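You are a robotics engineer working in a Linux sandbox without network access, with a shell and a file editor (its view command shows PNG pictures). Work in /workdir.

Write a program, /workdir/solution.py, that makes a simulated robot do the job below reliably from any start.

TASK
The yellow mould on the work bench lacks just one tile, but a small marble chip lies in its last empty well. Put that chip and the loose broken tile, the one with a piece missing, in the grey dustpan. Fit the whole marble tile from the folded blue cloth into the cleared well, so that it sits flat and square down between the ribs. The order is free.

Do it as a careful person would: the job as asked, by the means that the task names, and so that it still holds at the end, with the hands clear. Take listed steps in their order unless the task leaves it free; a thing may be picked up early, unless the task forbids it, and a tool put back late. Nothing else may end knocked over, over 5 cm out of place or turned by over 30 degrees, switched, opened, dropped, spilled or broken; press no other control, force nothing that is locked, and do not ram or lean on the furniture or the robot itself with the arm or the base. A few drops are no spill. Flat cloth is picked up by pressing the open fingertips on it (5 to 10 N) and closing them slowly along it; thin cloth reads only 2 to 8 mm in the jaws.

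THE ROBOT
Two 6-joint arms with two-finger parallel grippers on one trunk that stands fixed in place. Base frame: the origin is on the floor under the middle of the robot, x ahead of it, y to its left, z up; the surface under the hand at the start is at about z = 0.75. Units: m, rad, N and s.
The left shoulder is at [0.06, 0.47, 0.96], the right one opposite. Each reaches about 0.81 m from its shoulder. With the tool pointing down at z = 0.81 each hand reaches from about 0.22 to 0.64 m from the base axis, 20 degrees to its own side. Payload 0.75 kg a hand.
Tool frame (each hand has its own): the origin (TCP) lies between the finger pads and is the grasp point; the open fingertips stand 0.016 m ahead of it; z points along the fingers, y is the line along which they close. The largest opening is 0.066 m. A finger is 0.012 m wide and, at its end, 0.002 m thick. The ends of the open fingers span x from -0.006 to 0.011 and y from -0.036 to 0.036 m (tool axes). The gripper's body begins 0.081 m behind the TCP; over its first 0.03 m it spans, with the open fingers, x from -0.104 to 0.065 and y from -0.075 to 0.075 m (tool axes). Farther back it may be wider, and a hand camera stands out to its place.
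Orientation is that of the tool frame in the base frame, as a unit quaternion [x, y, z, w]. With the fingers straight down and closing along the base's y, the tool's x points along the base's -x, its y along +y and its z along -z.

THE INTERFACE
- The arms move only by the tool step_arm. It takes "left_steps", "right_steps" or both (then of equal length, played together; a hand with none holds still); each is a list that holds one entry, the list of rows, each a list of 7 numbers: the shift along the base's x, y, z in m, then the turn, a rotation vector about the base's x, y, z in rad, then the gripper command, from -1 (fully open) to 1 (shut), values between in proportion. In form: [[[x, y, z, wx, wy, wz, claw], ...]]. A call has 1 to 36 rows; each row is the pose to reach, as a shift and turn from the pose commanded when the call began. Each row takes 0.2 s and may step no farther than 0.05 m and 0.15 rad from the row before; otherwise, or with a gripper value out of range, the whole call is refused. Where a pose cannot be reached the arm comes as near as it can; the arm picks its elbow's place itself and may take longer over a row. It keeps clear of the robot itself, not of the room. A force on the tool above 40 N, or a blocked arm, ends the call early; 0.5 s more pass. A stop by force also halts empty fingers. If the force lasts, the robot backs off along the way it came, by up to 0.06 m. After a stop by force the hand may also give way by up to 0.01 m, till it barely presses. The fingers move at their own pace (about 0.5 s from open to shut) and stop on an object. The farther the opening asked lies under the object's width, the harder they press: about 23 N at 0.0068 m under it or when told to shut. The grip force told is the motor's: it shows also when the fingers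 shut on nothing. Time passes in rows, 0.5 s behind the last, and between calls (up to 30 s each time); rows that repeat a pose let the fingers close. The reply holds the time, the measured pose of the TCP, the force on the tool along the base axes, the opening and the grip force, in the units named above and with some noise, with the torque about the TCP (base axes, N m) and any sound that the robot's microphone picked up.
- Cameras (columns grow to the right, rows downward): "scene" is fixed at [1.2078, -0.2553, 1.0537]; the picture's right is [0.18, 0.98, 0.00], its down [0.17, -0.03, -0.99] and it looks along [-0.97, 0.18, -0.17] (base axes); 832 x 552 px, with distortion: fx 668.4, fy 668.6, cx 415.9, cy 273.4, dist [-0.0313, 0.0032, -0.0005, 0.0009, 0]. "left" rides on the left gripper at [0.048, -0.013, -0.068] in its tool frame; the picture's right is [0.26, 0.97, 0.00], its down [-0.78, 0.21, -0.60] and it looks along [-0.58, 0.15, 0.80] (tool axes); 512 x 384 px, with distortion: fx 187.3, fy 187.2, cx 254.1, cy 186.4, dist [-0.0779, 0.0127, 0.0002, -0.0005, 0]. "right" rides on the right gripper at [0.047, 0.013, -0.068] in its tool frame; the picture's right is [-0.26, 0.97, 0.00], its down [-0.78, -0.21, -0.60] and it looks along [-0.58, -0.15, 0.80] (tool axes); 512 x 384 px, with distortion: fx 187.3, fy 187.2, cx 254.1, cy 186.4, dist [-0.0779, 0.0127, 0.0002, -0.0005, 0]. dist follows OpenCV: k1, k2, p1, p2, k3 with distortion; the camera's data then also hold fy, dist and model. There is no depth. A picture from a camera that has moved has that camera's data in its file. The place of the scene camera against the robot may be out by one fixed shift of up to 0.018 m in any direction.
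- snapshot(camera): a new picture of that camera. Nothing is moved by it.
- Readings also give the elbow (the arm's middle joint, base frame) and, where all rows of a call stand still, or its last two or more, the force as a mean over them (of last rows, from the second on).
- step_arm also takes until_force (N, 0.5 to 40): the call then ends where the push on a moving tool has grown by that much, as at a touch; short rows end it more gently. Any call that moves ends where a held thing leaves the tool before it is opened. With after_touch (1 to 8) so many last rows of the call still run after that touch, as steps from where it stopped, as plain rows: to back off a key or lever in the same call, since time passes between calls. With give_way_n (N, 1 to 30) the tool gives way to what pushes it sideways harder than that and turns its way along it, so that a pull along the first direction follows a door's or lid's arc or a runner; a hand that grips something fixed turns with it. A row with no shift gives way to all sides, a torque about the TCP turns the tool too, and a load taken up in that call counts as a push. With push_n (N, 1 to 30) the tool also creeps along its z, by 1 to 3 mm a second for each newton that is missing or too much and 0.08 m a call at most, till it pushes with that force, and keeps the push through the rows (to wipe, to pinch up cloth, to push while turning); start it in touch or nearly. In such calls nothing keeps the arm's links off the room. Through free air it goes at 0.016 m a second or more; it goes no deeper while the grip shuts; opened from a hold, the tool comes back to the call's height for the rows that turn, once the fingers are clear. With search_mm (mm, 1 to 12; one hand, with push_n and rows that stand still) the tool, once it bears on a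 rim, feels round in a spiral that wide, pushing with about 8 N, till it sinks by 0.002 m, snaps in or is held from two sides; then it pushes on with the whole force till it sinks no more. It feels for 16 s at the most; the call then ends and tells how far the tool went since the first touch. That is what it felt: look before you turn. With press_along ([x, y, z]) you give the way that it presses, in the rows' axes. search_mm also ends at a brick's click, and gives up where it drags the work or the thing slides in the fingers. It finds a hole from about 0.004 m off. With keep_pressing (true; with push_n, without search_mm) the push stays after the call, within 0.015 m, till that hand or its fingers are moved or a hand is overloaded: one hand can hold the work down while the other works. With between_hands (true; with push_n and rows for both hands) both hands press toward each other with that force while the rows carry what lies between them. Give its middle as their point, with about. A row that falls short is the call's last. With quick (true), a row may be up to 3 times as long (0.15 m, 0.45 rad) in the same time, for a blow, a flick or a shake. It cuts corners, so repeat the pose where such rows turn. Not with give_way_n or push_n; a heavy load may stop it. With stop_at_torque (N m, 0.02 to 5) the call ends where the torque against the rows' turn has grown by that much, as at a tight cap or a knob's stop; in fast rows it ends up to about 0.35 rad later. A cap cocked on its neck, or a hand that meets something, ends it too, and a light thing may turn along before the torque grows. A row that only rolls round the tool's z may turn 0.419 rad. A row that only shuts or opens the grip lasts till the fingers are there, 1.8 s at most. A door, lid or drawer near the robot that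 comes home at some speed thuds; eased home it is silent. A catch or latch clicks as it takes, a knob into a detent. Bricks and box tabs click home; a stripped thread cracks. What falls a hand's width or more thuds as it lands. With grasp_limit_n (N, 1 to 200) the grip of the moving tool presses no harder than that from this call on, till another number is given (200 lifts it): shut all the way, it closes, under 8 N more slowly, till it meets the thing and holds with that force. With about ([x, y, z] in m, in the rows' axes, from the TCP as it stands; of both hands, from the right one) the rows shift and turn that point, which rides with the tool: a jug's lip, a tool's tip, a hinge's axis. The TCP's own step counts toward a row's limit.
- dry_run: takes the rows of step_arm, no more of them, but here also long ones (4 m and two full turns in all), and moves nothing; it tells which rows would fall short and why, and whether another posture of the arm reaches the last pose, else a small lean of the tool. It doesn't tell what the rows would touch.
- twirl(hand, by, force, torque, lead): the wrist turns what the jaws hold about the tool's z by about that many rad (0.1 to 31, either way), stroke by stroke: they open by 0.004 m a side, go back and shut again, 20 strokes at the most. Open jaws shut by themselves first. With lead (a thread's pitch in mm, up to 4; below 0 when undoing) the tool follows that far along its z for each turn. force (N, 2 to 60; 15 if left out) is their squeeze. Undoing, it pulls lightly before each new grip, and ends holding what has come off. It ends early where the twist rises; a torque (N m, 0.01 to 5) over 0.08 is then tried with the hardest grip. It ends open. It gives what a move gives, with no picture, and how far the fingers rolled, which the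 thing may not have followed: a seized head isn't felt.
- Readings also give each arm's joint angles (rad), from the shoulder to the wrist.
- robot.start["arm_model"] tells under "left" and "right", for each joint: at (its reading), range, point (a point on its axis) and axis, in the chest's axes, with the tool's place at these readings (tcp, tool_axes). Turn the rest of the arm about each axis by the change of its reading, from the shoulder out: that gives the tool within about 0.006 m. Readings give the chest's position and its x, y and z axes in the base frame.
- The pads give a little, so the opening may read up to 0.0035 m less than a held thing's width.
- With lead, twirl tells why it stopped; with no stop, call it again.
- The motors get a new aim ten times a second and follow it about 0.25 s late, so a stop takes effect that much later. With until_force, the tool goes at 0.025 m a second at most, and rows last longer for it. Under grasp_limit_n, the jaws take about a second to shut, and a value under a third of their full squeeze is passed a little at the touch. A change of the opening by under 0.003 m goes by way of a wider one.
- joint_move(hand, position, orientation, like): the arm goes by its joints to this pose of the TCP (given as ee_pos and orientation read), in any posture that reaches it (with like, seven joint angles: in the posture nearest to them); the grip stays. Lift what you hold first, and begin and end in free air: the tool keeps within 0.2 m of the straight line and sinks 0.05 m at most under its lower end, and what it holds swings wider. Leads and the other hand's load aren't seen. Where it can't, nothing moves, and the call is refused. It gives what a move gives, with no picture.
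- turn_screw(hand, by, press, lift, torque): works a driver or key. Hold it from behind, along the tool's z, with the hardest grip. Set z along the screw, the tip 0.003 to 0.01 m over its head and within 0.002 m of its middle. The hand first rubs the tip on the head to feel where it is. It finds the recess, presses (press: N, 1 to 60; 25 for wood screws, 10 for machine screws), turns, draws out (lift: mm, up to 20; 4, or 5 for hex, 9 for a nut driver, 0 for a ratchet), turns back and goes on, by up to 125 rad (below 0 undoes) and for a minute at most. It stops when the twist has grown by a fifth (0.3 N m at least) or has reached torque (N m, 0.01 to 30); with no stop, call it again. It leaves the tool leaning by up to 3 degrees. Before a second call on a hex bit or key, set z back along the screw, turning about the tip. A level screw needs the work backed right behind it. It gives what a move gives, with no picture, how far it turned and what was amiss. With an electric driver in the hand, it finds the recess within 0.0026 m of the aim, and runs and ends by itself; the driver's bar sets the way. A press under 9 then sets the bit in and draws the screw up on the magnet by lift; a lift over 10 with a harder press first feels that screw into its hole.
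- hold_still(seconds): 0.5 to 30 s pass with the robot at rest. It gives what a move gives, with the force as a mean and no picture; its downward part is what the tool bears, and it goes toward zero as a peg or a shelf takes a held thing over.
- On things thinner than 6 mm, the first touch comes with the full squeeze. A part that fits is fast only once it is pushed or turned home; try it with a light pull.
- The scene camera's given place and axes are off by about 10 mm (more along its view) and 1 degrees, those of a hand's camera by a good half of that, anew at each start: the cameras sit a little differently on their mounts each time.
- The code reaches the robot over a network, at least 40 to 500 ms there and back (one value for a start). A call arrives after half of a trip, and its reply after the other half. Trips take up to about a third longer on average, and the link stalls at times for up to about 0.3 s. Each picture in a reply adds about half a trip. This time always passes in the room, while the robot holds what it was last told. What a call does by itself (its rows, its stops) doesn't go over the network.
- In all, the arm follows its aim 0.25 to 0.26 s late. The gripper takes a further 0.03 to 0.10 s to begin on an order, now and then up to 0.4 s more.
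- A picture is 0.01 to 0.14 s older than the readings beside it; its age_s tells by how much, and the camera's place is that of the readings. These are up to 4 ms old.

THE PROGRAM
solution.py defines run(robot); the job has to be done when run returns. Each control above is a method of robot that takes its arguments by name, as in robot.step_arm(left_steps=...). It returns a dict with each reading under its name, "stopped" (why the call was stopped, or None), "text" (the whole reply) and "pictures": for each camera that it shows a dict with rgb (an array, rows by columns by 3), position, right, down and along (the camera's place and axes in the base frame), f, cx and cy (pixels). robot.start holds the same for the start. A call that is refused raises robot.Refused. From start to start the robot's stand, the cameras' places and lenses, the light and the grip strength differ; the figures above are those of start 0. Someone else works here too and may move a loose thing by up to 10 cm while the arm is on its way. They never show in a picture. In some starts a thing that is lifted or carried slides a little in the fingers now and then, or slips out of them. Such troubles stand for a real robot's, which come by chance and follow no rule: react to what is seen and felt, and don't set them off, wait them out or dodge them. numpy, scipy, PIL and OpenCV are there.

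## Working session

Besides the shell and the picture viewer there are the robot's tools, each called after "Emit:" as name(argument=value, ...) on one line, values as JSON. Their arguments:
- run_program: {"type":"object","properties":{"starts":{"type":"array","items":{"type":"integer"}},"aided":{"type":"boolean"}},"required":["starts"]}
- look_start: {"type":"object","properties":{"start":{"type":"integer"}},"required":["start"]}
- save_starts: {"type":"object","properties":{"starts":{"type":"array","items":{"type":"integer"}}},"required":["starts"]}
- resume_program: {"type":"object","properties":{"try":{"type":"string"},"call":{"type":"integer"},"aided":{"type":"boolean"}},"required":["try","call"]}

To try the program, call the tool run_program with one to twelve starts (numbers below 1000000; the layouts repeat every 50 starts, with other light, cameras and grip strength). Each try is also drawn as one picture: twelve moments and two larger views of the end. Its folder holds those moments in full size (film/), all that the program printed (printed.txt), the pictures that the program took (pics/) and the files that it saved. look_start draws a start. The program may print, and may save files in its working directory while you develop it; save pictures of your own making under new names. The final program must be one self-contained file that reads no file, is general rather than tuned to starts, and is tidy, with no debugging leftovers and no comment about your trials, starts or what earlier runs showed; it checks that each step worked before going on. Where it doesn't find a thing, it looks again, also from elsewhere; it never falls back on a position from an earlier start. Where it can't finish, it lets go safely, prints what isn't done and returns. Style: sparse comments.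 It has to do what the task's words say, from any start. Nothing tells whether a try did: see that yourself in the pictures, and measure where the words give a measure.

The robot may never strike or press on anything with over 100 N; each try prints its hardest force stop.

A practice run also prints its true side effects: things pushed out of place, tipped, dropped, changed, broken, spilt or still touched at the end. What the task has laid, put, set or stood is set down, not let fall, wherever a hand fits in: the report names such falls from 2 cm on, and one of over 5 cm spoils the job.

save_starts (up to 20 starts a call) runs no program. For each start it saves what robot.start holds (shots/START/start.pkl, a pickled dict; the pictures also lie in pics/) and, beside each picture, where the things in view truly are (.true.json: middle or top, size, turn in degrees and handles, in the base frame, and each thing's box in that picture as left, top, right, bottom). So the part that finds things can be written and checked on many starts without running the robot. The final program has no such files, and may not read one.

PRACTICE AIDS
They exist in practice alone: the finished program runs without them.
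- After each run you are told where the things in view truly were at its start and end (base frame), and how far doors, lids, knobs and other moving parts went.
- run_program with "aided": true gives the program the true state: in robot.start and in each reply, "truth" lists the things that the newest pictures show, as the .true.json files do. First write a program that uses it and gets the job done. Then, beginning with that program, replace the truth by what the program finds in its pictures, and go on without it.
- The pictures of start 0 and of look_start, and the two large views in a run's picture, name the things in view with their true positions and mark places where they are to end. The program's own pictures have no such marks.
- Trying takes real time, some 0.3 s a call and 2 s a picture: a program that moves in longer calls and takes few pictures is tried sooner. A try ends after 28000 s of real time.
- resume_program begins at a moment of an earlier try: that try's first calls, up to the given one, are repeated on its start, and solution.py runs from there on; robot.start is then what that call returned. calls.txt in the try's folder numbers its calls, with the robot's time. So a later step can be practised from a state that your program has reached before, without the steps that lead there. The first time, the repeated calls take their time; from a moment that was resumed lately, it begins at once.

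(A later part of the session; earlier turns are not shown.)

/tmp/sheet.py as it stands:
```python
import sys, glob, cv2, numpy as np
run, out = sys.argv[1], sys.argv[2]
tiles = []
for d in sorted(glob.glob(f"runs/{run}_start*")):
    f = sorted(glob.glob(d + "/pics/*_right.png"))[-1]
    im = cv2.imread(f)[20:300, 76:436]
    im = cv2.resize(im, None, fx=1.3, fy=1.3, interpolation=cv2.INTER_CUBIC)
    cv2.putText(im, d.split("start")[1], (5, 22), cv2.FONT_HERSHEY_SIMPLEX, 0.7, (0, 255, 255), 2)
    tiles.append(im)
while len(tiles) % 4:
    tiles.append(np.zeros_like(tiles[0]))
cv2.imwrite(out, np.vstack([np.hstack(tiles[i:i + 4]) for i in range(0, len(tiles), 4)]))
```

Emit:
run_program(starts=[300,301,302,303,304,305,306,307,308,309,312,318])

```text
start 300: the program ran to its end; ended at 196 s after 105 calls; force stops 0; side effects: none; picture: runs/035_start300/film.png
truly, at the start (base frame, m): broken tile middle [0.395, 0.125, 0.753], turned -90.0 degrees; dustpan top [0.52, 0.23, 0.755], turned 0.0 degrees; marble chip middle [0.427, -0.082, 0.755], turned -90.0 degrees; marble tile middle [0.45, -0.46, 0.773], turned -90.0 degrees; first row third well top [0.427, -0.082, 0.753], turned 90.0 degrees; marble tile middle [0.427, 0.071, 0.756], turned 180.0 degrees; marble tile middle [0.427, 0.02, 0.756], turned 90.0 degrees; marble tile middle [0.427, -0.184, 0.756], turned -90.0 degrees; marble tile middle [0.478, 0.071, 0.756], turned 90.0 degrees; marble tile middle [0.427, -0.133, 0.756], turned -90.0 degrees; marble tile middle [0.427, -0.031, 0.756], turned -90.0 degrees; marble tile middle [0.479, 0.02, 0.756], turned 90.0 degrees; marble tile middle [0.478, -0.184, 0.756], turned -90.0 degrees; marble tile middle [0.478, -0.133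, 0.756], turned 180.0 degrees; marble tile middle [0.478, -0.031, 0.756], turned 180.0 degrees; marble tile middle [0.53, 0.071, 0.756], turned 0.0 degrees
truly, at the end (base frame, m): broken tile middle [0.538, 0.239, 0.757], turned -115.0 degrees; dustpan top [0.519, 0.227, 0.755], turned 0.0 degrees; marble chip middle [0.523, 0.183, 0.756], turned -10.0 degrees; marble tile middle [0.427, -0.082, 0.756], turned -90.0 degrees; first row third well top [0.427, -0.082, 0.753], turned 90.0 degrees; folded cleaning cloth middle [0.45, -0.49, 0.76], turned -90.0 degrees; marble tile middle [0.427, -0.184, 0.756], turned -90.0 degrees; marble tile middle [0.478, -0.184, 0.756], turned -90.0 degrees; dustpan middle [0.482, 0.227, 0.782], turned 0.0 degrees; marble tile middle [0.427, -0.133, 0.756], turned -90.0 degrees; marble tile middle [0.53, -0.184, 0.756], turned 180.0 degrees; marble tile middle [0.478, -0.133, 0.756], turned 180.0 degrees; kitchen scale tare button middle [0.634, -0.355, 0.769], slid to -0.0 (shut 0.0, open 0.002); marble tile middle [0.529, -0.133, 0.756], turned -90.0 degrees; marble tile middle [0.58, -0.184, 0.756], turned 180.0 degrees; marble tile middle [0.427, 0.071, 0.756], turned 180.0 degrees
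truly, parts that move: kitchen scale tare button slides from 0 (shut) to 2 (open) mm: -0 at the start, -0 to -0 on the way, -0 at the end

start 301: the program ran to its end; ended at 220 s after 136 calls; force stops 0; side effects: none; picture: runs/035_start301/film.png
truly, at the start (base frame, m): broken tile middle [0.295, 0.225, 0.753], turned -90.0 degrees; dustpan top [0.42, 0.33, 0.755], turned 0.0 degrees; marble chip middle [0.328, 0.018, 0.755], turned -90.0 degrees; marble tile middle [0.35, -0.36, 0.773], turned -90.0 degrees; first row third well top [0.328, 0.018, 0.753], turned 90.0 degrees; marble tile middle [0.378, 0.171, 0.756], turned 90.0 degrees; marble tile middle [0.327, 0.171, 0.756], turned 180.0 degrees; marble tile middle [0.43, 0.171, 0.756], turned 0.0 degrees; marble tile middle [0.379, 0.12, 0.756], turned 90.0 degrees; marble tile middle [0.327, 0.12, 0.756], turned 90.0 degrees; marble tile middle [0.43, 0.12, 0.756], turned 180.0 degrees; marble tile middle [0.48, 0.171, 0.756], turned 180.0 degrees; marble tile middle [0.379, 0.069, 0.756], turned 180.0 degrees; marble tile middle [0.481, 0.12, 0.756], turned -90.0 degrees; marble tile middle [0.328, 0.069, 0.756], turned -90.0 degrees; marble tile middle [0.43, 0.069, 0.756], turned 0.0 degrees
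truly, at the end (base frame, m): broken tile middle [0.44, 0.349, 0.757], turned -108.0 degrees; dustpan top [0.42, 0.33, 0.755], turned 0.0 degrees; marble chip middle [0.427, 0.281, 0.756], turned -13.0 degrees; marble tile middle [0.328, 0.017, 0.756], turned -90.0 degrees; first row third well top [0.328, 0.017, 0.753], turned 90.0 degrees; folded cleaning cloth middle [0.35, -0.389, 0.76], turned -90.0 degrees; dustpan middle [0.382, 0.33, 0.782], turned 0.0 degrees; marble tile middle [0.327, 0.171, 0.756], turned -180.0 degrees; marble tile middle [0.378, 0.17, 0.756], turned 90.0 degrees; marble tile middle [0.43, 0.17, 0.756], turned 0.0 degrees; kitchen scale tare button middle [0.534, -0.255, 0.769], slid to -0.0 (shut 0.0, open 0.002); marble tile middle [0.48, 0.171, 0.756], turned -180.0 degrees; marble tile middle [0.327, 0.119, 0.756], turned 90.0 degrees; marble tile middle [0.379, 0.119, 0.756], turned 90.0 degrees; marble tile middle [0.43, 0.119, 0.756], turned -180.0 degrees; mosaic sample board middle [0.595, -0.405, 0.756], turned -90.0 degrees
truly, parts that move: kitchen scale tare button slides from 0 (shut) to 2 (open) mm: -0 at the start, -0 to -0 on the way, -0 at the end
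tile: the right arm stopped: stopped in row 3 (right hand): the held thing left the tool; the commanded pose is now the measured one

start 302: the program ran to its end; ended at 178 s after 102 calls; force stops 0; side effects: none; picture: runs/035_start302/film.png
truly, at the start (base frame, m): broken tile middle [0.295, 0.175, 0.753], turned -90.0 degrees; dustpan top [0.42, 0.28, 0.755], turned 0.0 degrees; marble chip middle [0.327, -0.032, 0.755], turned -90.0 degrees; marble tile middle [0.35, -0.41, 0.773], turned -90.0 degrees; first row third well top [0.327, -0.032, 0.753], turned 90.0 degrees; marble tile middle [0.378, -0.134, 0.756], turned -90.0 degrees; marble tile middle [0.327, -0.134, 0.756], turned -90.0 degrees; marble tile middle [0.43, -0.134, 0.756], turned 180.0 degrees; marble tile middle [0.379, -0.083, 0.756], turned 180.0 degrees; marble tile middle [0.327, -0.083, 0.756], turned -90.0 degrees; marble tile middle [0.48, -0.134, 0.756], turned 180.0 degrees; marble tile middle [0.429, -0.083, 0.756], turned -90.0 degrees; marble tile middle [0.481, -0.083, 0.756], turned 90.0 degrees; marble tile middle [0.378, -0.032, 0.756], turned -90.0 degrees; kitchen scale tare button middle [0.534, -0.305, 0.769], slid to -0.0 (shut 0.0, open 0.002); marble tile middle [0.532, -0.134, 0.756], turned 0.0 degrees
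truly, at the end (base frame, m): broken tile middle [0.439, 0.299, 0.757], turned -115.0 degrees; dustpan top [0.42, 0.28, 0.755], turned 0.0 degrees; marble chip middle [0.431, 0.231, 0.756], turned -14.0 degrees; marble tile middle [0.328, -0.032, 0.756], turned -90.0 degrees; first row third well top [0.327, -0.032, 0.753], turned 90.0 degrees; folded cleaning cloth middle [0.35, -0.441, 0.76], turned -90.0 degrees; dustpan middle [0.382, 0.28, 0.782], turned 0.0 degrees; kitchen scale tare button middle [0.534, -0.305, 0.769], slid to -0.0 (shut 0.0, open 0.002); marble tile middle [0.327, -0.134, 0.756], turned -90.0 degrees; marble tile middle [0.378, -0.134, 0.756], turned -90.0 degrees; marble tile middle [0.327, 0.121, 0.756], turned 180.0 degrees; marble tile middle [0.429, -0.134, 0.756], turned 180.0 degrees; marble tile middle [0.378, 0.121, 0.756], turned 90.0 degrees; marble tile middle [0.43, 0.121, 0.756], turned 0.0 degrees; marble tile middle [0.48, -0.134, 0.756], turned 180.0 degrees; marble tile middle [0.327, -0.083, 0.756], turned -90.0 degrees
truly, parts that move: kitchen scale tare button slides from 0 (shut) to 2 (open) mm: -0 at the start, -0 to -0 on the way, -0 at the end

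start 303: the program ran to its end; ended at 215 s after 123 calls; force stops 0; side effects: none; picture: runs/035_start303/film.png
truly, at the start (base frame, m): broken tile middle [0.395, 0.175, 0.753], turned -90.0 degrees; dustpan top [0.52, 0.28, 0.755], turned 0.0 degrees; marble chip middle [0.427, -0.032, 0.755], turned -90.0 degrees; marble tile middle [0.45, -0.41, 0.773], turned -90.0 degrees; first row third well top [0.427, -0.032, 0.753], turned 90.0 degrees; marble tile middle [0.427, -0.134, 0.756], turned -90.0 degrees; marble tile middle [0.427, -0.083, 0.756], turned -90.0 degrees; marble tile middle [0.478, -0.134, 0.756], turned -90.0 degrees; marble tile middle [0.479, -0.083, 0.756], turned -180.0 degrees; marble tile middle [0.53, -0.134, 0.756], turned 180.0 degrees; marble tile middle [0.478, -0.032, 0.756], turned -90.0 degrees; marble tile middle [0.529, -0.083, 0.756], turned -90.0 degrees; marble tile middle [0.427, 0.019, 0.756], turned -90.0 degrees; marble tile middle [0.581, -0.134, 0.756], turned 180.0 degrees; marble tile middle [0.529, -0.032, 0.756], turned -90.0 degrees; marble tile middle [0.478, 0.019, 0.756], turned 180.0 degrees
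truly, at the end (base frame, m): broken tile middle [0.539, 0.298, 0.757], turned -110.0 degrees; dustpan top [0.52, 0.28, 0.755], turned 0.0 degrees; marble chip middle [0.522, 0.237, 0.756], turned -11.0 degrees; marble tile middle [0.429, -0.037, 0.756], turned -89.0 degrees; first row third well top [0.429, -0.038, 0.753], turned 91.0 degrees; folded cleaning cloth middle [0.45, -0.44, 0.76], turned -90.0 degrees; dustpan middle [0.482, 0.28, 0.782], turned 0.0 degrees; marble tile middle [0.43, -0.139, 0.756], turned -89.0 degrees; marble tile middle [0.427, 0.116, 0.756], turned -179.0 degrees; marble tile middle [0.481, -0.138, 0.756], turned -89.0 degrees; marble tile middle [0.478, 0.117, 0.756], turned 91.0 degrees; marble tile middle [0.43, -0.089, 0.756], turned -89.0 degrees; kitchen scale tare button middle [0.634, -0.305, 0.769], slid to -0.0 (shut 0.0, open 0.002); marble tile middle [0.532, -0.138, 0.756], turned -179.0 degrees; marble tile middle [0.427, 0.065, 0.756], turned 91.0 degrees; marble tile middle [0.529, 0.117, 0.756], turned 1.0 degrees
truly, parts that move: kitchen scale tare button slides from 0 (shut) to 2 (open) mm: -0 at the start, -0 to -0 on the way, -0 at the end
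tile: the right arm stopped: stopped in row 5 (right hand): the held thing left the tool; the commanded pose is now the measured one

start 304: the program ran to its end; ended at 209 s after 103 calls; force stops 0; side effects: none; picture: runs/035_start304/film.png
truly, at the start (base frame, m): broken tile middle [0.345, 0.125, 0.753], turned -90.0 degrees; dustpan top [0.47, 0.23, 0.755], turned 0.0 degrees; marble chip middle [0.377, -0.082, 0.755], turned -90.0 degrees; marble tile middle [0.4, -0.46, 0.773], turned -90.0 degrees; first row third well top [0.377, -0.082, 0.753], turned 90.0 degrees; marble tile middle [0.377, 0.071, 0.756], turned 180.0 degrees; marble tile middle [0.377, 0.02, 0.756], turned 90.0 degrees; marble tile middle [0.428, 0.071, 0.756], turned 90.0 degrees; marble tile middle [0.429, 0.02, 0.756], turned 90.0 degrees; marble tile middle [0.377, -0.031, 0.756], turned -90.0 degrees; marble tile middle [0.48, 0.071, 0.756], turned 0.0 degrees; marble tile middle [0.428, -0.031, 0.756], turned 180.0 degrees; marble tile middle [0.48, 0.02, 0.756], turned 180.0 degrees; dustpan middle [0.432, 0.23, 0.782], turned 0.0 degrees; marble tile middle [0.53, 0.071, 0.756], turned 180.0 degrees; marble tile middle [0.48, -0.031, 0.756], turned 0.0 degrees
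truly, at the end (base frame, m): broken tile middle [0.492, 0.243, 0.757], turned -119.0 degrees; dustpan top [0.47, 0.23, 0.755], turned 0.0 degrees; marble chip middle [0.474, 0.183, 0.756], turned -19.0 degrees; marble tile middle [0.377, -0.082, 0.756], turned -90.0 degrees; first row third well top [0.377, -0.082, 0.753], turned 90.0 degrees; folded cleaning cloth middle [0.4, -0.49, 0.76], turned -90.0 degrees; dustpan middle [0.432, 0.23, 0.782], turned 0.0 degrees; marble tile middle [0.377, -0.184, 0.756], turned -90.0 degrees; marble tile middle [0.428, -0.184, 0.756], turned -90.0 degrees; marble tile middle [0.48, -0.184, 0.756], turned 180.0 degrees; kitchen scale tare button middle [0.584, -0.355, 0.769], slid to -0.0 (shut 0.0, open 0.002); marble tile middle [0.377, -0.133, 0.756], turned -90.0 degrees; marble tile middle [0.428, -0.133, 0.756], turned 180.0 degrees; marble tile middle [0.53, -0.184, 0.756], turned 180.0 degrees; marble tile middle [0.479, -0.133, 0.756], turned -90.0 degrees; marble tile middle [0.377, 0.071, 0.756], turned 180.0 degrees
truly, parts that move: kitchen scale tare button slides from 0 (shut) to 2 (open) mm: -0 at the start, -0 to -0 on the way, -0 at the end

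start 305: the program ran to its end; ended at 214 s after 121 calls; force stops 0; side effects: none; picture: runs/035_start305/film.png
truly, at the start (base frame, m): broken tile middle [0.345, 0.175, 0.753], turned -90.0 degrees; dustpan top [0.47, 0.28, 0.755], turned 0.0 degrees; marble chip middle [0.377, -0.032, 0.755], turned -90.0 degrees; marble tile middle [0.4, -0.41, 0.773], turned -90.0 degrees; first row third well top [0.377, -0.032, 0.753], turned 90.0 degrees; marble tile middle [0.377, 0.121, 0.756], turned 180.0 degrees; marble tile middle [0.377, 0.07, 0.756], turned 90.0 degrees; marble tile middle [0.428, 0.121, 0.756], turned 90.0 degrees; marble tile middle [0.377, 0.019, 0.756], turned -90.0 degrees; marble tile middle [0.429, 0.07, 0.756], turned 90.0 degrees; marble tile middle [0.428, 0.019, 0.756], turned 180.0 degrees; marble tile middle [0.377, -0.134, 0.756], turned -90.0 degrees; marble tile middle [0.48, 0.121, 0.756], turned 0.0 degrees; marble tile middle [0.377, -0.083, 0.756], turned -90.0 degrees; marble tile middle [0.48, 0.07, 0.756], turned 180.0 degrees; marble tile middle [0.428, -0.032, 0.756], turned -90.0 degrees
truly, at the end (base frame, m): broken tile middle [0.49, 0.3, 0.757], turned -112.0 degrees; dustpan top [0.47, 0.28, 0.755], turned 0.0 degrees; marble chip middle [0.473, 0.237, 0.756], turned -15.0 degrees; marble tile middle [0.378, -0.032, 0.756], turned -90.0 degrees; first row third well top [0.377, -0.032, 0.753], turned 90.0 degrees; folded cleaning cloth middle [0.4, -0.44, 0.76], turned -90.0 degrees; dustpan middle [0.432, 0.28, 0.782], turned 0.0 degrees; marble tile middle [0.377, -0.134, 0.756], turned -90.0 degrees; kitchen scale tare button middle [0.584, -0.305, 0.769], slid to -0.0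 (shut 0.0, open 0.002); marble tile middle [0.428, -0.134, 0.756], turned -90.0 degrees; marble tile middle [0.377, 0.121, 0.756], turned 180.0 degrees; marble tile middle [0.428, 0.121, 0.756], turned 90.0 degrees; marble tile middle [0.48, -0.134, 0.756], turned 180.0 degrees; marble tile middle [0.377, -0.083, 0.756], turned -90.0 degrees; marble tile middle [0.48, 0.121, 0.756], turned 0.0 degrees; marble tile middle [0.429, -0.083, 0.756], turned 180.0 degrees
truly, parts that move: kitchen scale tare button slides from 0 (shut) to 2 (open) mm: -0 at the start, -0 to -0 on the way, -0 at the end

start 306: the program ran to its end; ended at 252 s after 134 calls; force stops 0; side effects: none; picture: runs/035_start306/film.png
truly, at the start (base frame, m): broken tile middle [0.395, 0.125, 0.753], turned -90.0 degrees; dustpan top [0.52, 0.23, 0.755], turned 0.0 degrees; marble chip middle [0.427, -0.082, 0.755], turned -90.0 degrees; marble tile middle [0.45, -0.46, 0.773], turned -90.0 degrees; first row third well top [0.427, -0.082, 0.753], turned 90.0 degrees; marble tile middle [0.427, -0.184, 0.756], turned -90.0 degrees; marble tile middle [0.427, 0.071, 0.756], turned 180.0 degrees; marble tile middle [0.427, -0.133, 0.756], turned -90.0 degrees; marble tile middle [0.478, -0.184, 0.756], turned -90.0 degrees; marble tile middle [0.427, 0.02, 0.756], turned 90.0 degrees; marble tile middle [0.478, -0.133, 0.756], turned 180.0 degrees; marble tile middle [0.478, 0.071, 0.756], turned 90.0 degrees; marble tile middle [0.427, -0.031, 0.756], turned -90.0 degrees; marble tile middle [0.53, -0.184, 0.756], turned 180.0 degrees; marble tile middle [0.478, -0.082, 0.756], turned -90.0 degrees; marble tile middle [0.479, 0.02, 0.756], turned 90.0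 degrees
truly, at the end (base frame, m): broken tile middle [0.543, 0.248, 0.757], turned -115.0 degrees; dustpan top [0.52, 0.23, 0.755], turned 0.0 degrees; marble chip middle [0.525, 0.184, 0.756], turned -78.0 degrees; marble tile middle [0.427, -0.082, 0.756], turned -90.0 degrees; first row third well top [0.427, -0.082, 0.753], turned 90.0 degrees; folded cleaning cloth middle [0.45, -0.49, 0.76], turned -90.0 degrees; marble tile middle [0.427, -0.184, 0.756], turned -90.0 degrees; dustpan middle [0.482, 0.23, 0.782], turned 0.0 degrees; marble tile middle [0.478, -0.184, 0.756], turned -90.0 degrees; marble tile middle [0.427, -0.133, 0.756], turned -90.0 degrees; marble tile middle [0.53, -0.184, 0.756], turned 180.0 degrees; marble tile middle [0.478, -0.133, 0.756], turned 180.0 degrees; kitchen scale tare button middle [0.634, -0.355, 0.769], slid to -0.0 (shut 0.0, open 0.002); marble tile middle [0.529, -0.133, 0.756], turned -90.0 degrees; marble tile middle [0.427, 0.071, 0.756], turned 180.0 degrees; marble tile middle [0.58, -0.184, 0.756], turned 180.0 degrees
truly, parts that move: kitchen scale tare button slides from 0 (shut) to 2 (open) mm: -0 at the start, -0 to -0 on the way, -0 at the end
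chip: the chip is not in the jaws

start 307: the program ran to its end; ended at 231 s after 114 calls; force stops 0; side effects: none; picture: runs/035_start307/film.png
truly, at the start (base frame, m): broken tile middle [0.295, 0.225, 0.753], turned -90.0 degrees; dustpan top [0.42, 0.33, 0.755], turned 0.0 degrees; marble chip middle [0.327, 0.018, 0.755], turned -90.0 degrees; marble tile middle [0.35, -0.36, 0.773], turned -90.0 degrees; first row third well top [0.327, 0.018, 0.753], turned 90.0 degrees; dustpan middle [0.382, 0.33, 0.782], turned 0.0 degrees; marble tile middle [0.43, 0.171, 0.756], turned 0.0 degrees; marble tile middle [0.48, 0.171, 0.756], turned 180.0 degrees; marble tile middle [0.327, -0.084, 0.756], turned -90.0 degrees; marble tile middle [0.378, 0.171, 0.756], turned 90.0 degrees; marble tile middle [0.378, -0.084, 0.756], turned -90.0 degrees; marble tile middle [0.532, 0.171, 0.756], turned -90.0 degrees; marble tile middle [0.327, -0.033, 0.756], turned -90.0 degrees; marble tile middle [0.379, -0.033, 0.756], turned -180.0 degrees; marble tile middle [0.43, -0.084, 0.756], turned 180.0 degrees; marble tile middle [0.43, 0.12, 0.756], turned 180.0 degrees
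truly, at the end (base frame, m): broken tile middle [0.438, 0.351, 0.757], turned -107.0 degrees; dustpan top [0.42, 0.331, 0.755], turned 0.0 degrees; marble chip middle [0.433, 0.281, 0.756], turned -11.0 degrees; marble tile middle [0.329, 0.019, 0.756], turned -90.0 degrees; first row third well top [0.329, 0.018, 0.753], turned 90.0 degrees; folded cleaning cloth middle [0.35, -0.39, 0.76], turned -90.0 degrees; dustpan middle [0.383, 0.331, 0.782], turned 0.0 degrees; marble tile middle [0.329, 0.171, 0.756], turned 180.0 degrees; marble tile middle [0.38, 0.171, 0.756], turned 90.0 degrees; kitchen scale tare button middle [0.534, -0.255, 0.769], slid to -0.0 (shut 0.0, open 0.002); marble tile middle [0.431, 0.171, 0.756], turned 0.0 degrees; marble tile middle [0.329, 0.12, 0.756], turned 90.0 degrees; marble tile middle [0.482, 0.171, 0.756], turned 180.0 degrees; marble tile middle [0.38, 0.12, 0.756], turned 90.0 degrees; marble tile middle [0.431, 0.12, 0.756], turned 180.0 degrees; mosaic sample board middle [0.595, -0.405, 0.756], turned -90.0 degrees
truly, parts that move: kitchen scale tare button slides from 0 (shut) to 2 (open) mm: -0 at the start, -0 to -0 on the way, -0 at the end

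start 308: the program ran to its end; ended at 179 s after 108 calls; force stops 0; side effects: none; picture: runs/035_start308/film.png
truly, at the start (base frame, m): broken tile middle [0.295, 0.175, 0.753], turned -90.0 degrees; dustpan top [0.42, 0.28, 0.755], turned 0.0 degrees; marble chip middle [0.327, -0.032, 0.755], turned -90.0 degrees; marble tile middle [0.35, -0.41, 0.773], turned -90.0 degrees; first row third well top [0.327, -0.032, 0.753], turned 90.0 degrees; marble tile middle [0.378, 0.121, 0.756], turned 90.0 degrees; dustpan middle [0.382, 0.28, 0.782], turned 0.0 degrees; marble tile middle [0.327, 0.121, 0.756], turned 180.0 degrees; marble tile middle [0.43, 0.121, 0.756], turned 0.0 degrees; marble tile middle [0.379, 0.07, 0.756], turned 90.0 degrees; marble tile middle [0.48, 0.121, 0.756], turned 180.0 degrees; marble tile middle [0.327, 0.07, 0.756], turned 90.0 degrees; marble tile middle [0.43, 0.07, 0.756], turned 180.0 degrees; marble tile middle [0.327, -0.134, 0.756], turned -90.0 degrees; marble tile middle [0.378, -0.134, 0.756], turned -90.0 degrees; marble tile middle [0.327, -0.083, 0.756], turned -90.0 degrees
truly, at the end (base frame, m): broken tile middle [0.44, 0.294, 0.757], turned -115.0 degrees; dustpan top [0.42, 0.279, 0.755], turned 0.0 degrees; marble chip middle [0.43, 0.232, 0.756], turned -22.0 degrees; marble tile middle [0.327, -0.032, 0.756], turned -90.0 degrees; first row third well top [0.328, -0.032, 0.753], turned 90.0 degrees; folded cleaning cloth middle [0.35, -0.44, 0.76], turned -90.0 degrees; dustpan middle [0.382, 0.279, 0.782], turned 0.0 degrees; kitchen scale tare button middle [0.534, -0.305, 0.769], slid to -0.0 (shut 0.0, open 0.002); marble tile middle [0.328, -0.134, 0.756], turned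 -90.0 degrees; marble tile middle [0.379, -0.134, 0.756], turned -90.0 degrees; marble tile middle [0.43, -0.134, 0.756], turned 180.0 degrees; marble tile middle [0.327, 0.121, 0.756], turned 180.0 degrees; marble tile middle [0.378, 0.121, 0.756], turned 90.0 degrees; marble tile middle [0.43, 0.121, 0.756], turned 0.0 degrees; marble tile middle [0.481, -0.134, 0.756], turned 180.0 degrees; marble tile middle [0.328, -0.083, 0.756], turned -90.0 degrees
truly, parts that move: kitchen scale tare button slides from 0 (shut) to 2 (open) mm: -0 at the start, -0 to -0 on the way, -0 at the end

start 309: the program ran to its end; ended at 265 s after 160 calls; force stops 0; side effects: none; picture: runs/035_start309/film.png
truly, at the start (base frame, m): broken tile middle [0.395, 0.175, 0.753], turned -90.0 degrees; dustpan top [0.52, 0.28, 0.755], turned 0.0 degrees; marble chip middle [0.427, -0.032, 0.755], turned -90.0 degrees; marble tile middle [0.45, -0.41, 0.773], turned -90.0 degrees; first row third well top [0.427, -0.032, 0.753], turned 90.0 degrees; marble tile middle [0.427, -0.134, 0.756], turned -90.0 degrees; marble tile middle [0.427, -0.083, 0.756], turned -90.0 degrees; marble tile middle [0.427, 0.121, 0.756], turned 180.0 degrees; marble tile middle [0.478, -0.134, 0.756], turned -90.0 degrees; marble tile middle [0.479, -0.083, 0.756], turned 180.0 degrees; marble tile middle [0.427, 0.07, 0.756], turned 90.0 degrees; marble tile middle [0.428, 0.019, 0.756], turned -90.0 degrees; marble tile middle [0.478, -0.032, 0.756], turned -90.0 degrees; marble tile middle [0.478, 0.121, 0.756], turned 90.0 degrees; marble tile middle [0.479, 0.07, 0.756], turned 90.0 degrees; marble tile middle [0.53, -0.134, 0.756], turned 180.0 degrees
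truly, at the end (base frame, m): broken tile middle [0.541, 0.3, 0.757], turned -110.0 degrees; dustpan top [0.52, 0.28, 0.755], turned 0.0 degrees; marble chip middle [0.527, 0.235, 0.756], turned -5.0 degrees; marble tile middle [0.428, -0.032, 0.756], turned 0.0 degrees; first row third well top [0.427, -0.032, 0.753], turned 90.0 degrees; folded cleaning cloth middle [0.45, -0.44, 0.76], turned -90.0 degrees; dustpan middle [0.482, 0.28, 0.782], turned 0.0 degrees; marble tile middle [0.427, -0.134, 0.756], turned -90.0 degrees; marble tile middle [0.427, 0.121, 0.756], turned 180.0 degrees; marble tile middle [0.478, -0.134, 0.756], turned -90.0 degrees; marble tile middle [0.478, 0.12, 0.756], turned 90.0 degrees; marble tile middle [0.427, -0.083, 0.756], turned -90.0 degrees; kitchen scale tare button middle [0.634, -0.305, 0.769], slid to -0.0 (shut 0.0, open 0.002); marble tile middle [0.427, 0.07, 0.756], turned 90.0 degrees; marble tile middle [0.53, -0.134, 0.756], turned 180.0 degrees; marble tile middle [0.53, 0.121, 0.756], turned 0.0 degrees
truly, parts that move: kitchen scale tare button slides from 0 (shut) to 2 (open) mm: -0 at the start, -0 to -0 on the way, -0 at the end
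broken tile: the left arm stopped: stopped in row 16 (left hand): the held thing left the tool; the commanded pose is now the measured one
tile: the right arm stopped: stopped in row 12 (right hand): the held thing left the tool; the commanded pose is now the measured one

start 312: the program ran to its end; ended at 239 s after 127 calls; force stops 0; side effects: none; picture: runs/035_start312/film.png
truly, at the start (base frame, m): broken tile middle [0.395, 0.125, 0.753], turned -90.0 degrees; dustpan top [0.52, 0.23, 0.755], turned 0.0 degrees; marble chip middle [0.427, -0.082, 0.755], turned -90.0 degrees; marble tile middle [0.45, -0.46, 0.773], turned -90.0 degrees; first row third well top [0.427, -0.082, 0.753], turned 90.0 degrees; marble tile middle [0.427, 0.071, 0.756], turned 180.0 degrees; marble tile middle [0.427, 0.02, 0.756], turned 90.0 degrees; marble tile middle [0.478, 0.071, 0.756], turned 90.0 degrees; marble tile middle [0.427, -0.031, 0.756], turned -90.0 degrees; marble tile middle [0.479, 0.02, 0.756], turned 90.0 degrees; marble tile middle [0.53, 0.071, 0.756], turned 0.0 degrees; marble tile middle [0.478, -0.031, 0.756], turned 180.0 degrees; dustpan middle [0.482, 0.23, 0.782], turned 0.0 degrees; marble tile middle [0.53, 0.02, 0.756], turned 180.0 degrees; marble tile middle [0.427, -0.184, 0.756], turned -90.0 degrees; marble tile middle [0.427, -0.133, 0.756], turned -90.0 degrees
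truly, at the end (base frame, m): broken tile middle [0.54, 0.249, 0.757], turned -115.0 degrees; dustpan top [0.52, 0.23, 0.755], turned 0.0 degrees; marble chip middle [0.517, 0.185, 0.756], turned -13.0 degrees; marble tile middle [0.428, -0.083, 0.756], turned -90.0 degrees; first row third well top [0.427, -0.082, 0.753], turned 90.0 degrees; folded cleaning cloth middle [0.45, -0.49, 0.76], turned -90.0 degrees; marble tile middle [0.427, -0.184, 0.756], turned -90.0 degrees; marble tile middle [0.478, -0.184, 0.756], turned -90.0 degrees; dustpan middle [0.482, 0.23, 0.782], turned 0.0 degrees; marble tile middle [0.427, -0.133, 0.756], turned -90.0 degrees; marble tile middle [0.53, -0.184, 0.756], turned 180.0 degrees; marble tile middle [0.478, -0.133, 0.756], turned 180.0 degrees; kitchen scale tare button middle [0.634, -0.355, 0.769], slid to -0.0 (shut 0.0, open 0.002); marble tile middle [0.529, -0.133, 0.756], turned -90.0 degrees; marble tile middle [0.58, -0.184, 0.756], turned 180.0 degrees; marble tile middle [0.479, -0.082, 0.756], turned -90.0 degrees
truly, parts that move: kitchen scale tare button slides from 0 (shut) to 2 (open) mm: -0 at the start, -0 to -0 on the way, -0 at the end

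start 318: the program ran to its end; ended at 192 s after 108 calls; force stops 0; side effects: none; picture: runs/035_start318/film.png
truly, at the start (base frame, m): broken tile middle [0.395, 0.125, 0.753], turned -90.0 degrees; dustpan top [0.52, 0.23, 0.755], turned 0.0 degrees; marble chip middle [0.427, -0.082, 0.755], turned -90.0 degrees; marble tile middle [0.45, -0.46, 0.773], turned -90.0 degrees; first row third well top [0.427, -0.082, 0.753], turned 90.0 degrees; marble tile middle [0.427, -0.184, 0.756], turned -90.0 degrees; marble tile middle [0.427, -0.133, 0.756], turned -90.0 degrees; marble tile middle [0.478, -0.184, 0.756], turned -90.0 degrees; marble tile middle [0.427, 0.071, 0.756], turned 180.0 degrees; marble tile middle [0.427, 0.02, 0.756], turned 90.0 degrees; marble tile middle [0.478, -0.133, 0.756], turned 180.0 degrees; marble tile middle [0.427, -0.031, 0.756], turned -90.0 degrees; marble tile middle [0.53, -0.184, 0.756], turned 180.0 degrees; marble tile middle [0.478, -0.082, 0.756], turned -90.0 degrees; marble tile middle [0.478, 0.071, 0.756], turned 90.0 degrees; marble tile middle [0.479, 0.02, 0.756], turned 90.0 degrees
truly, at the end (base frame, m): broken tile middle [0.541, 0.248, 0.757], turned -115.0 degrees; dustpan top [0.52, 0.23, 0.755], turned 0.0 degrees; marble chip middle [0.522, 0.187, 0.756], turned -8.0 degrees; marble tile middle [0.427, -0.082, 0.756], turned -90.0 degrees; first row third well top [0.427, -0.082, 0.753], turned 90.0 degrees; folded cleaning cloth middle [0.45, -0.49, 0.76], turned -90.0 degrees; marble tile middle [0.427, -0.184, 0.756], turned -90.0 degrees; marble tile middle [0.478, -0.184, 0.756], turned -90.0 degrees; dustpan middle [0.482, 0.23, 0.782], turned 0.0 degrees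; marble tile middle [0.427, -0.133, 0.756], turned -90.0 degrees; marble tile middle [0.53, -0.184, 0.756], turned 180.0 degrees; marble tile middle [0.478, -0.133, 0.756], turned 180.0 degrees; kitchen scale tare button middle [0.634, -0.355, 0.769], slid to -0.0 (shut 0.0, open 0.002); marble tile middle [0.529, -0.133, 0.756], turned -90.0 degrees; marble tile middle [0.58, -0.184, 0.756], turned 180.0 degrees; marble tile middle [0.427, 0.071, 0.756], turned 180.0 degrees
truly, parts that move: kitchen scale tare button slides from 0 (shut) to 2 (open) mm: -0 at the start, -0 to -0 on the way, -0 at the end
```

```bash
cd /workdir && ls -la solution.py && wc -l solution.py && python3 -m py_compile solution.py && echo compiled && grep -n -E "open\(|pickle|imwrite|np\.load|np\.save|truth|import " solution.py; python3 /tmp/sheet.py 035 /workdir/sheet_035.png; python3 /tmp/sheet.py 034 /workdir/sheet_034.png; ls -la sheet_03*.png
```

```text
-rw-r--r-- 1 agent agent 69664 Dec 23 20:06 solution.py
1472 solution.py
compiled
6:from contextlib import contextmanager
7:from functools import partial
8:from itertools import product
10:import cv2
11:import numpy as np
12:from numpy.linalg import inv, norm
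13:from scipy.ndimage import gaussian_filter1d, map_coordinates
14:from scipy.optimize import least_squares, minimize
15:from scipy.spatial.transform import Rotation
-rw-r--r-- 1 agent agent 2948735 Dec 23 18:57 sheet_031.png
-rw-r--r-- 1 agent agent 3043186 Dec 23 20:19 sheet_033.png
-rw-r--r-- 1 agent agent 3021829 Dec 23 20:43 sheet_034.png
-rw-r--r-- 1 agent agent 2886059 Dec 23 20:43 sheet_035.png
```

```bash
cd /workdir && grep -n "#" solution.py | head -80
```

```text
17:# Sizes of the things (m). The mould's frame lies in the plane of its rib tops.
23:# The gripper, in its tool frame. A finger's outline has y counted from its pad.
29:# The least bend of the elbow: in a straighter arm, joint friction reads as a large force.
366:# Views for the calibration: the point looked at (y toward the arm's side), the distance and a turn of the hand.
535:        # On a thin thing the force limit may not take effect, so the opening is set instead.
649:# The dustpan's frame: origin in the middle of its floor, x toward its lip.
706:        # The walls only centre a find: the fingers may hide the lip's ends.
934:# Ways to come down round a piece: a cost, the jaws' slack and the fingers' distance from other things.
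982:        return None  # under the dustpan's handle
1013:        away[0] = max(away[0], 0.0)  # never toward the bench's edge
1125:# Where the scrap is laid, in the dustpan's frame.
1127:# Where to look for a thing: a shift from its last place, and the distance.
```

View /workdir/sheet_035.png

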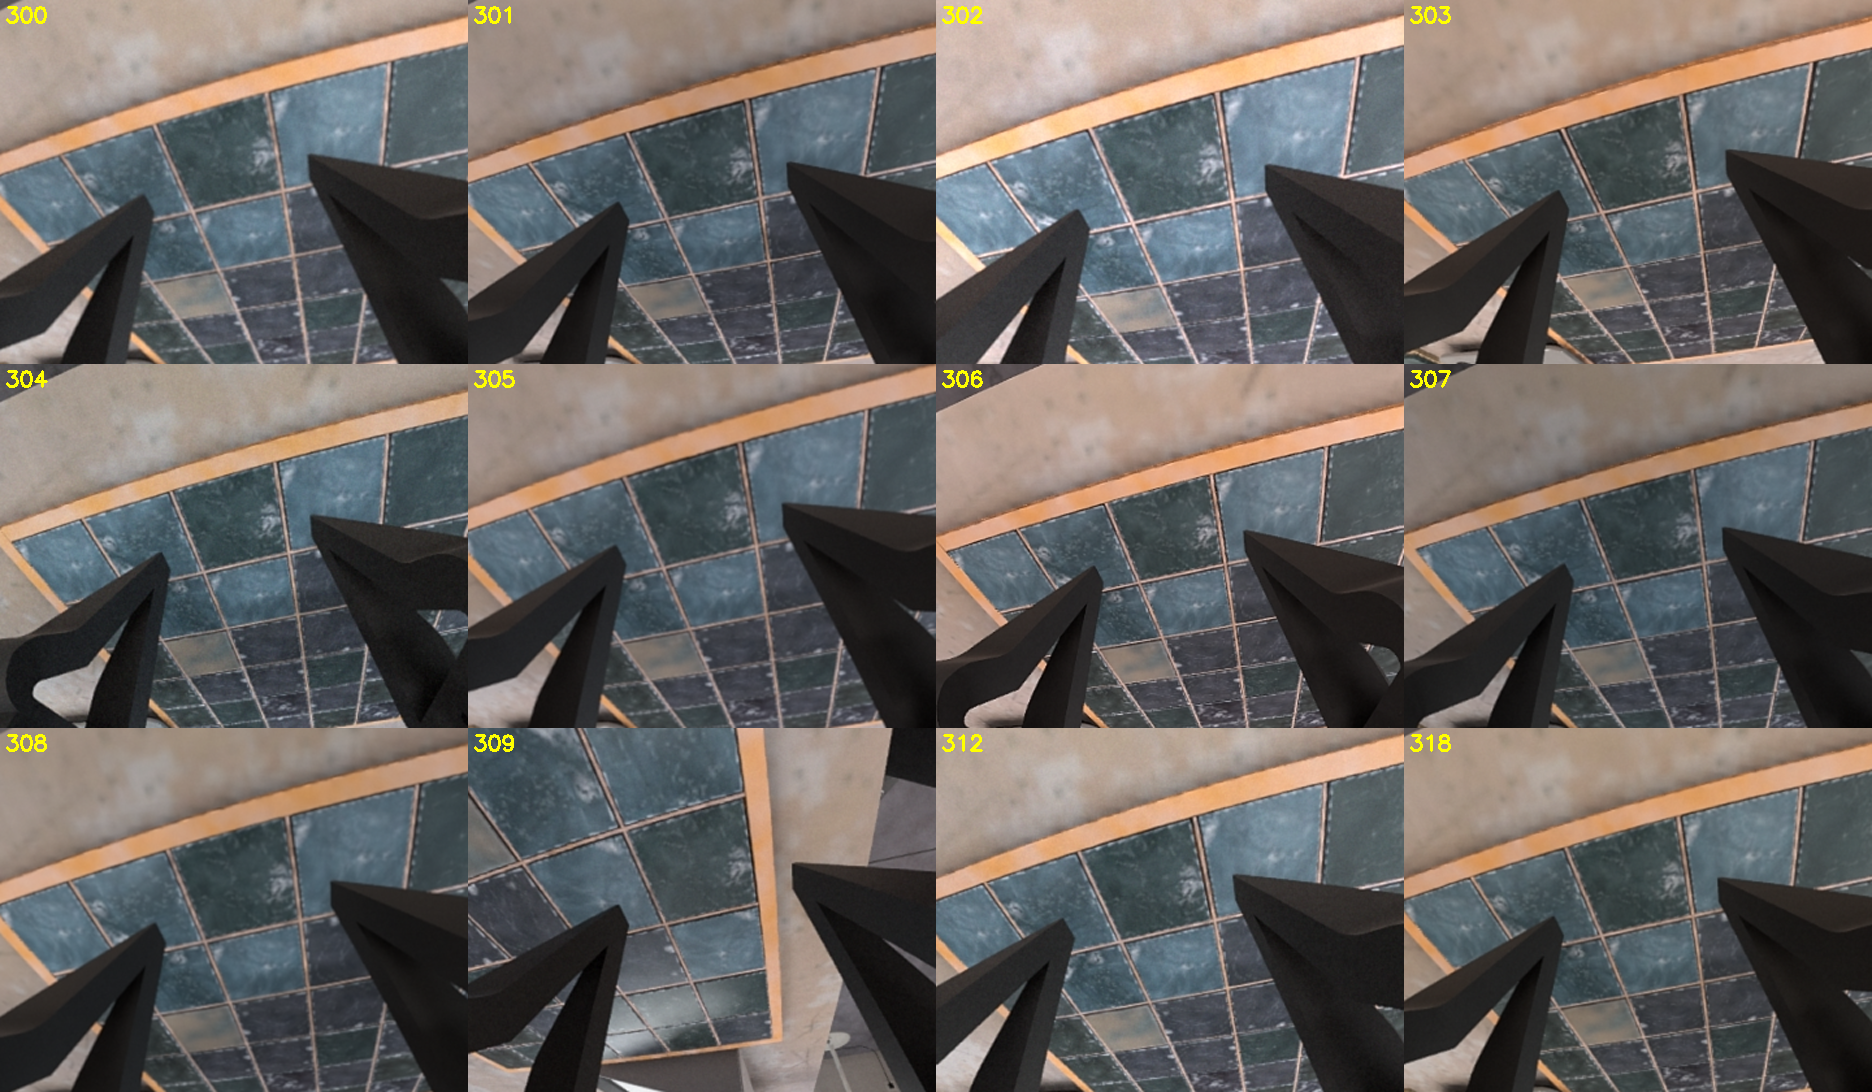

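View /workdir/sheet_034.png

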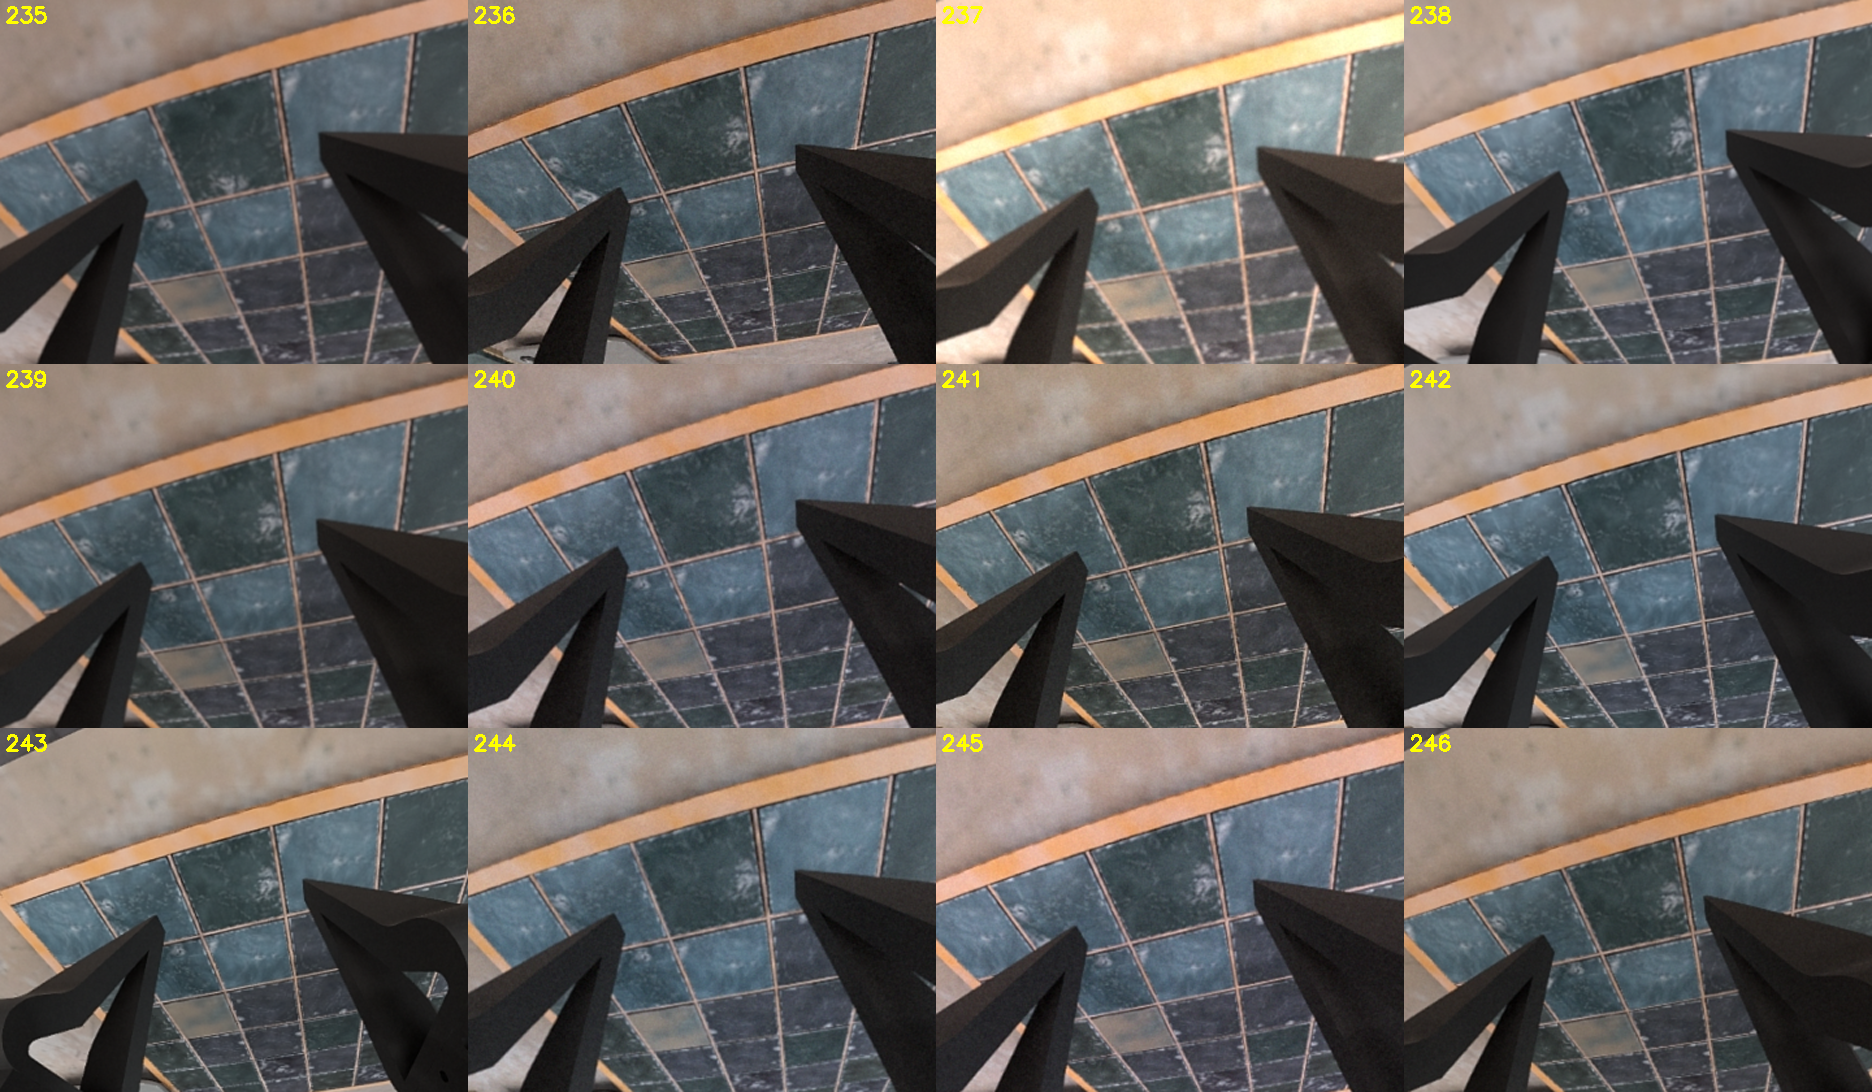

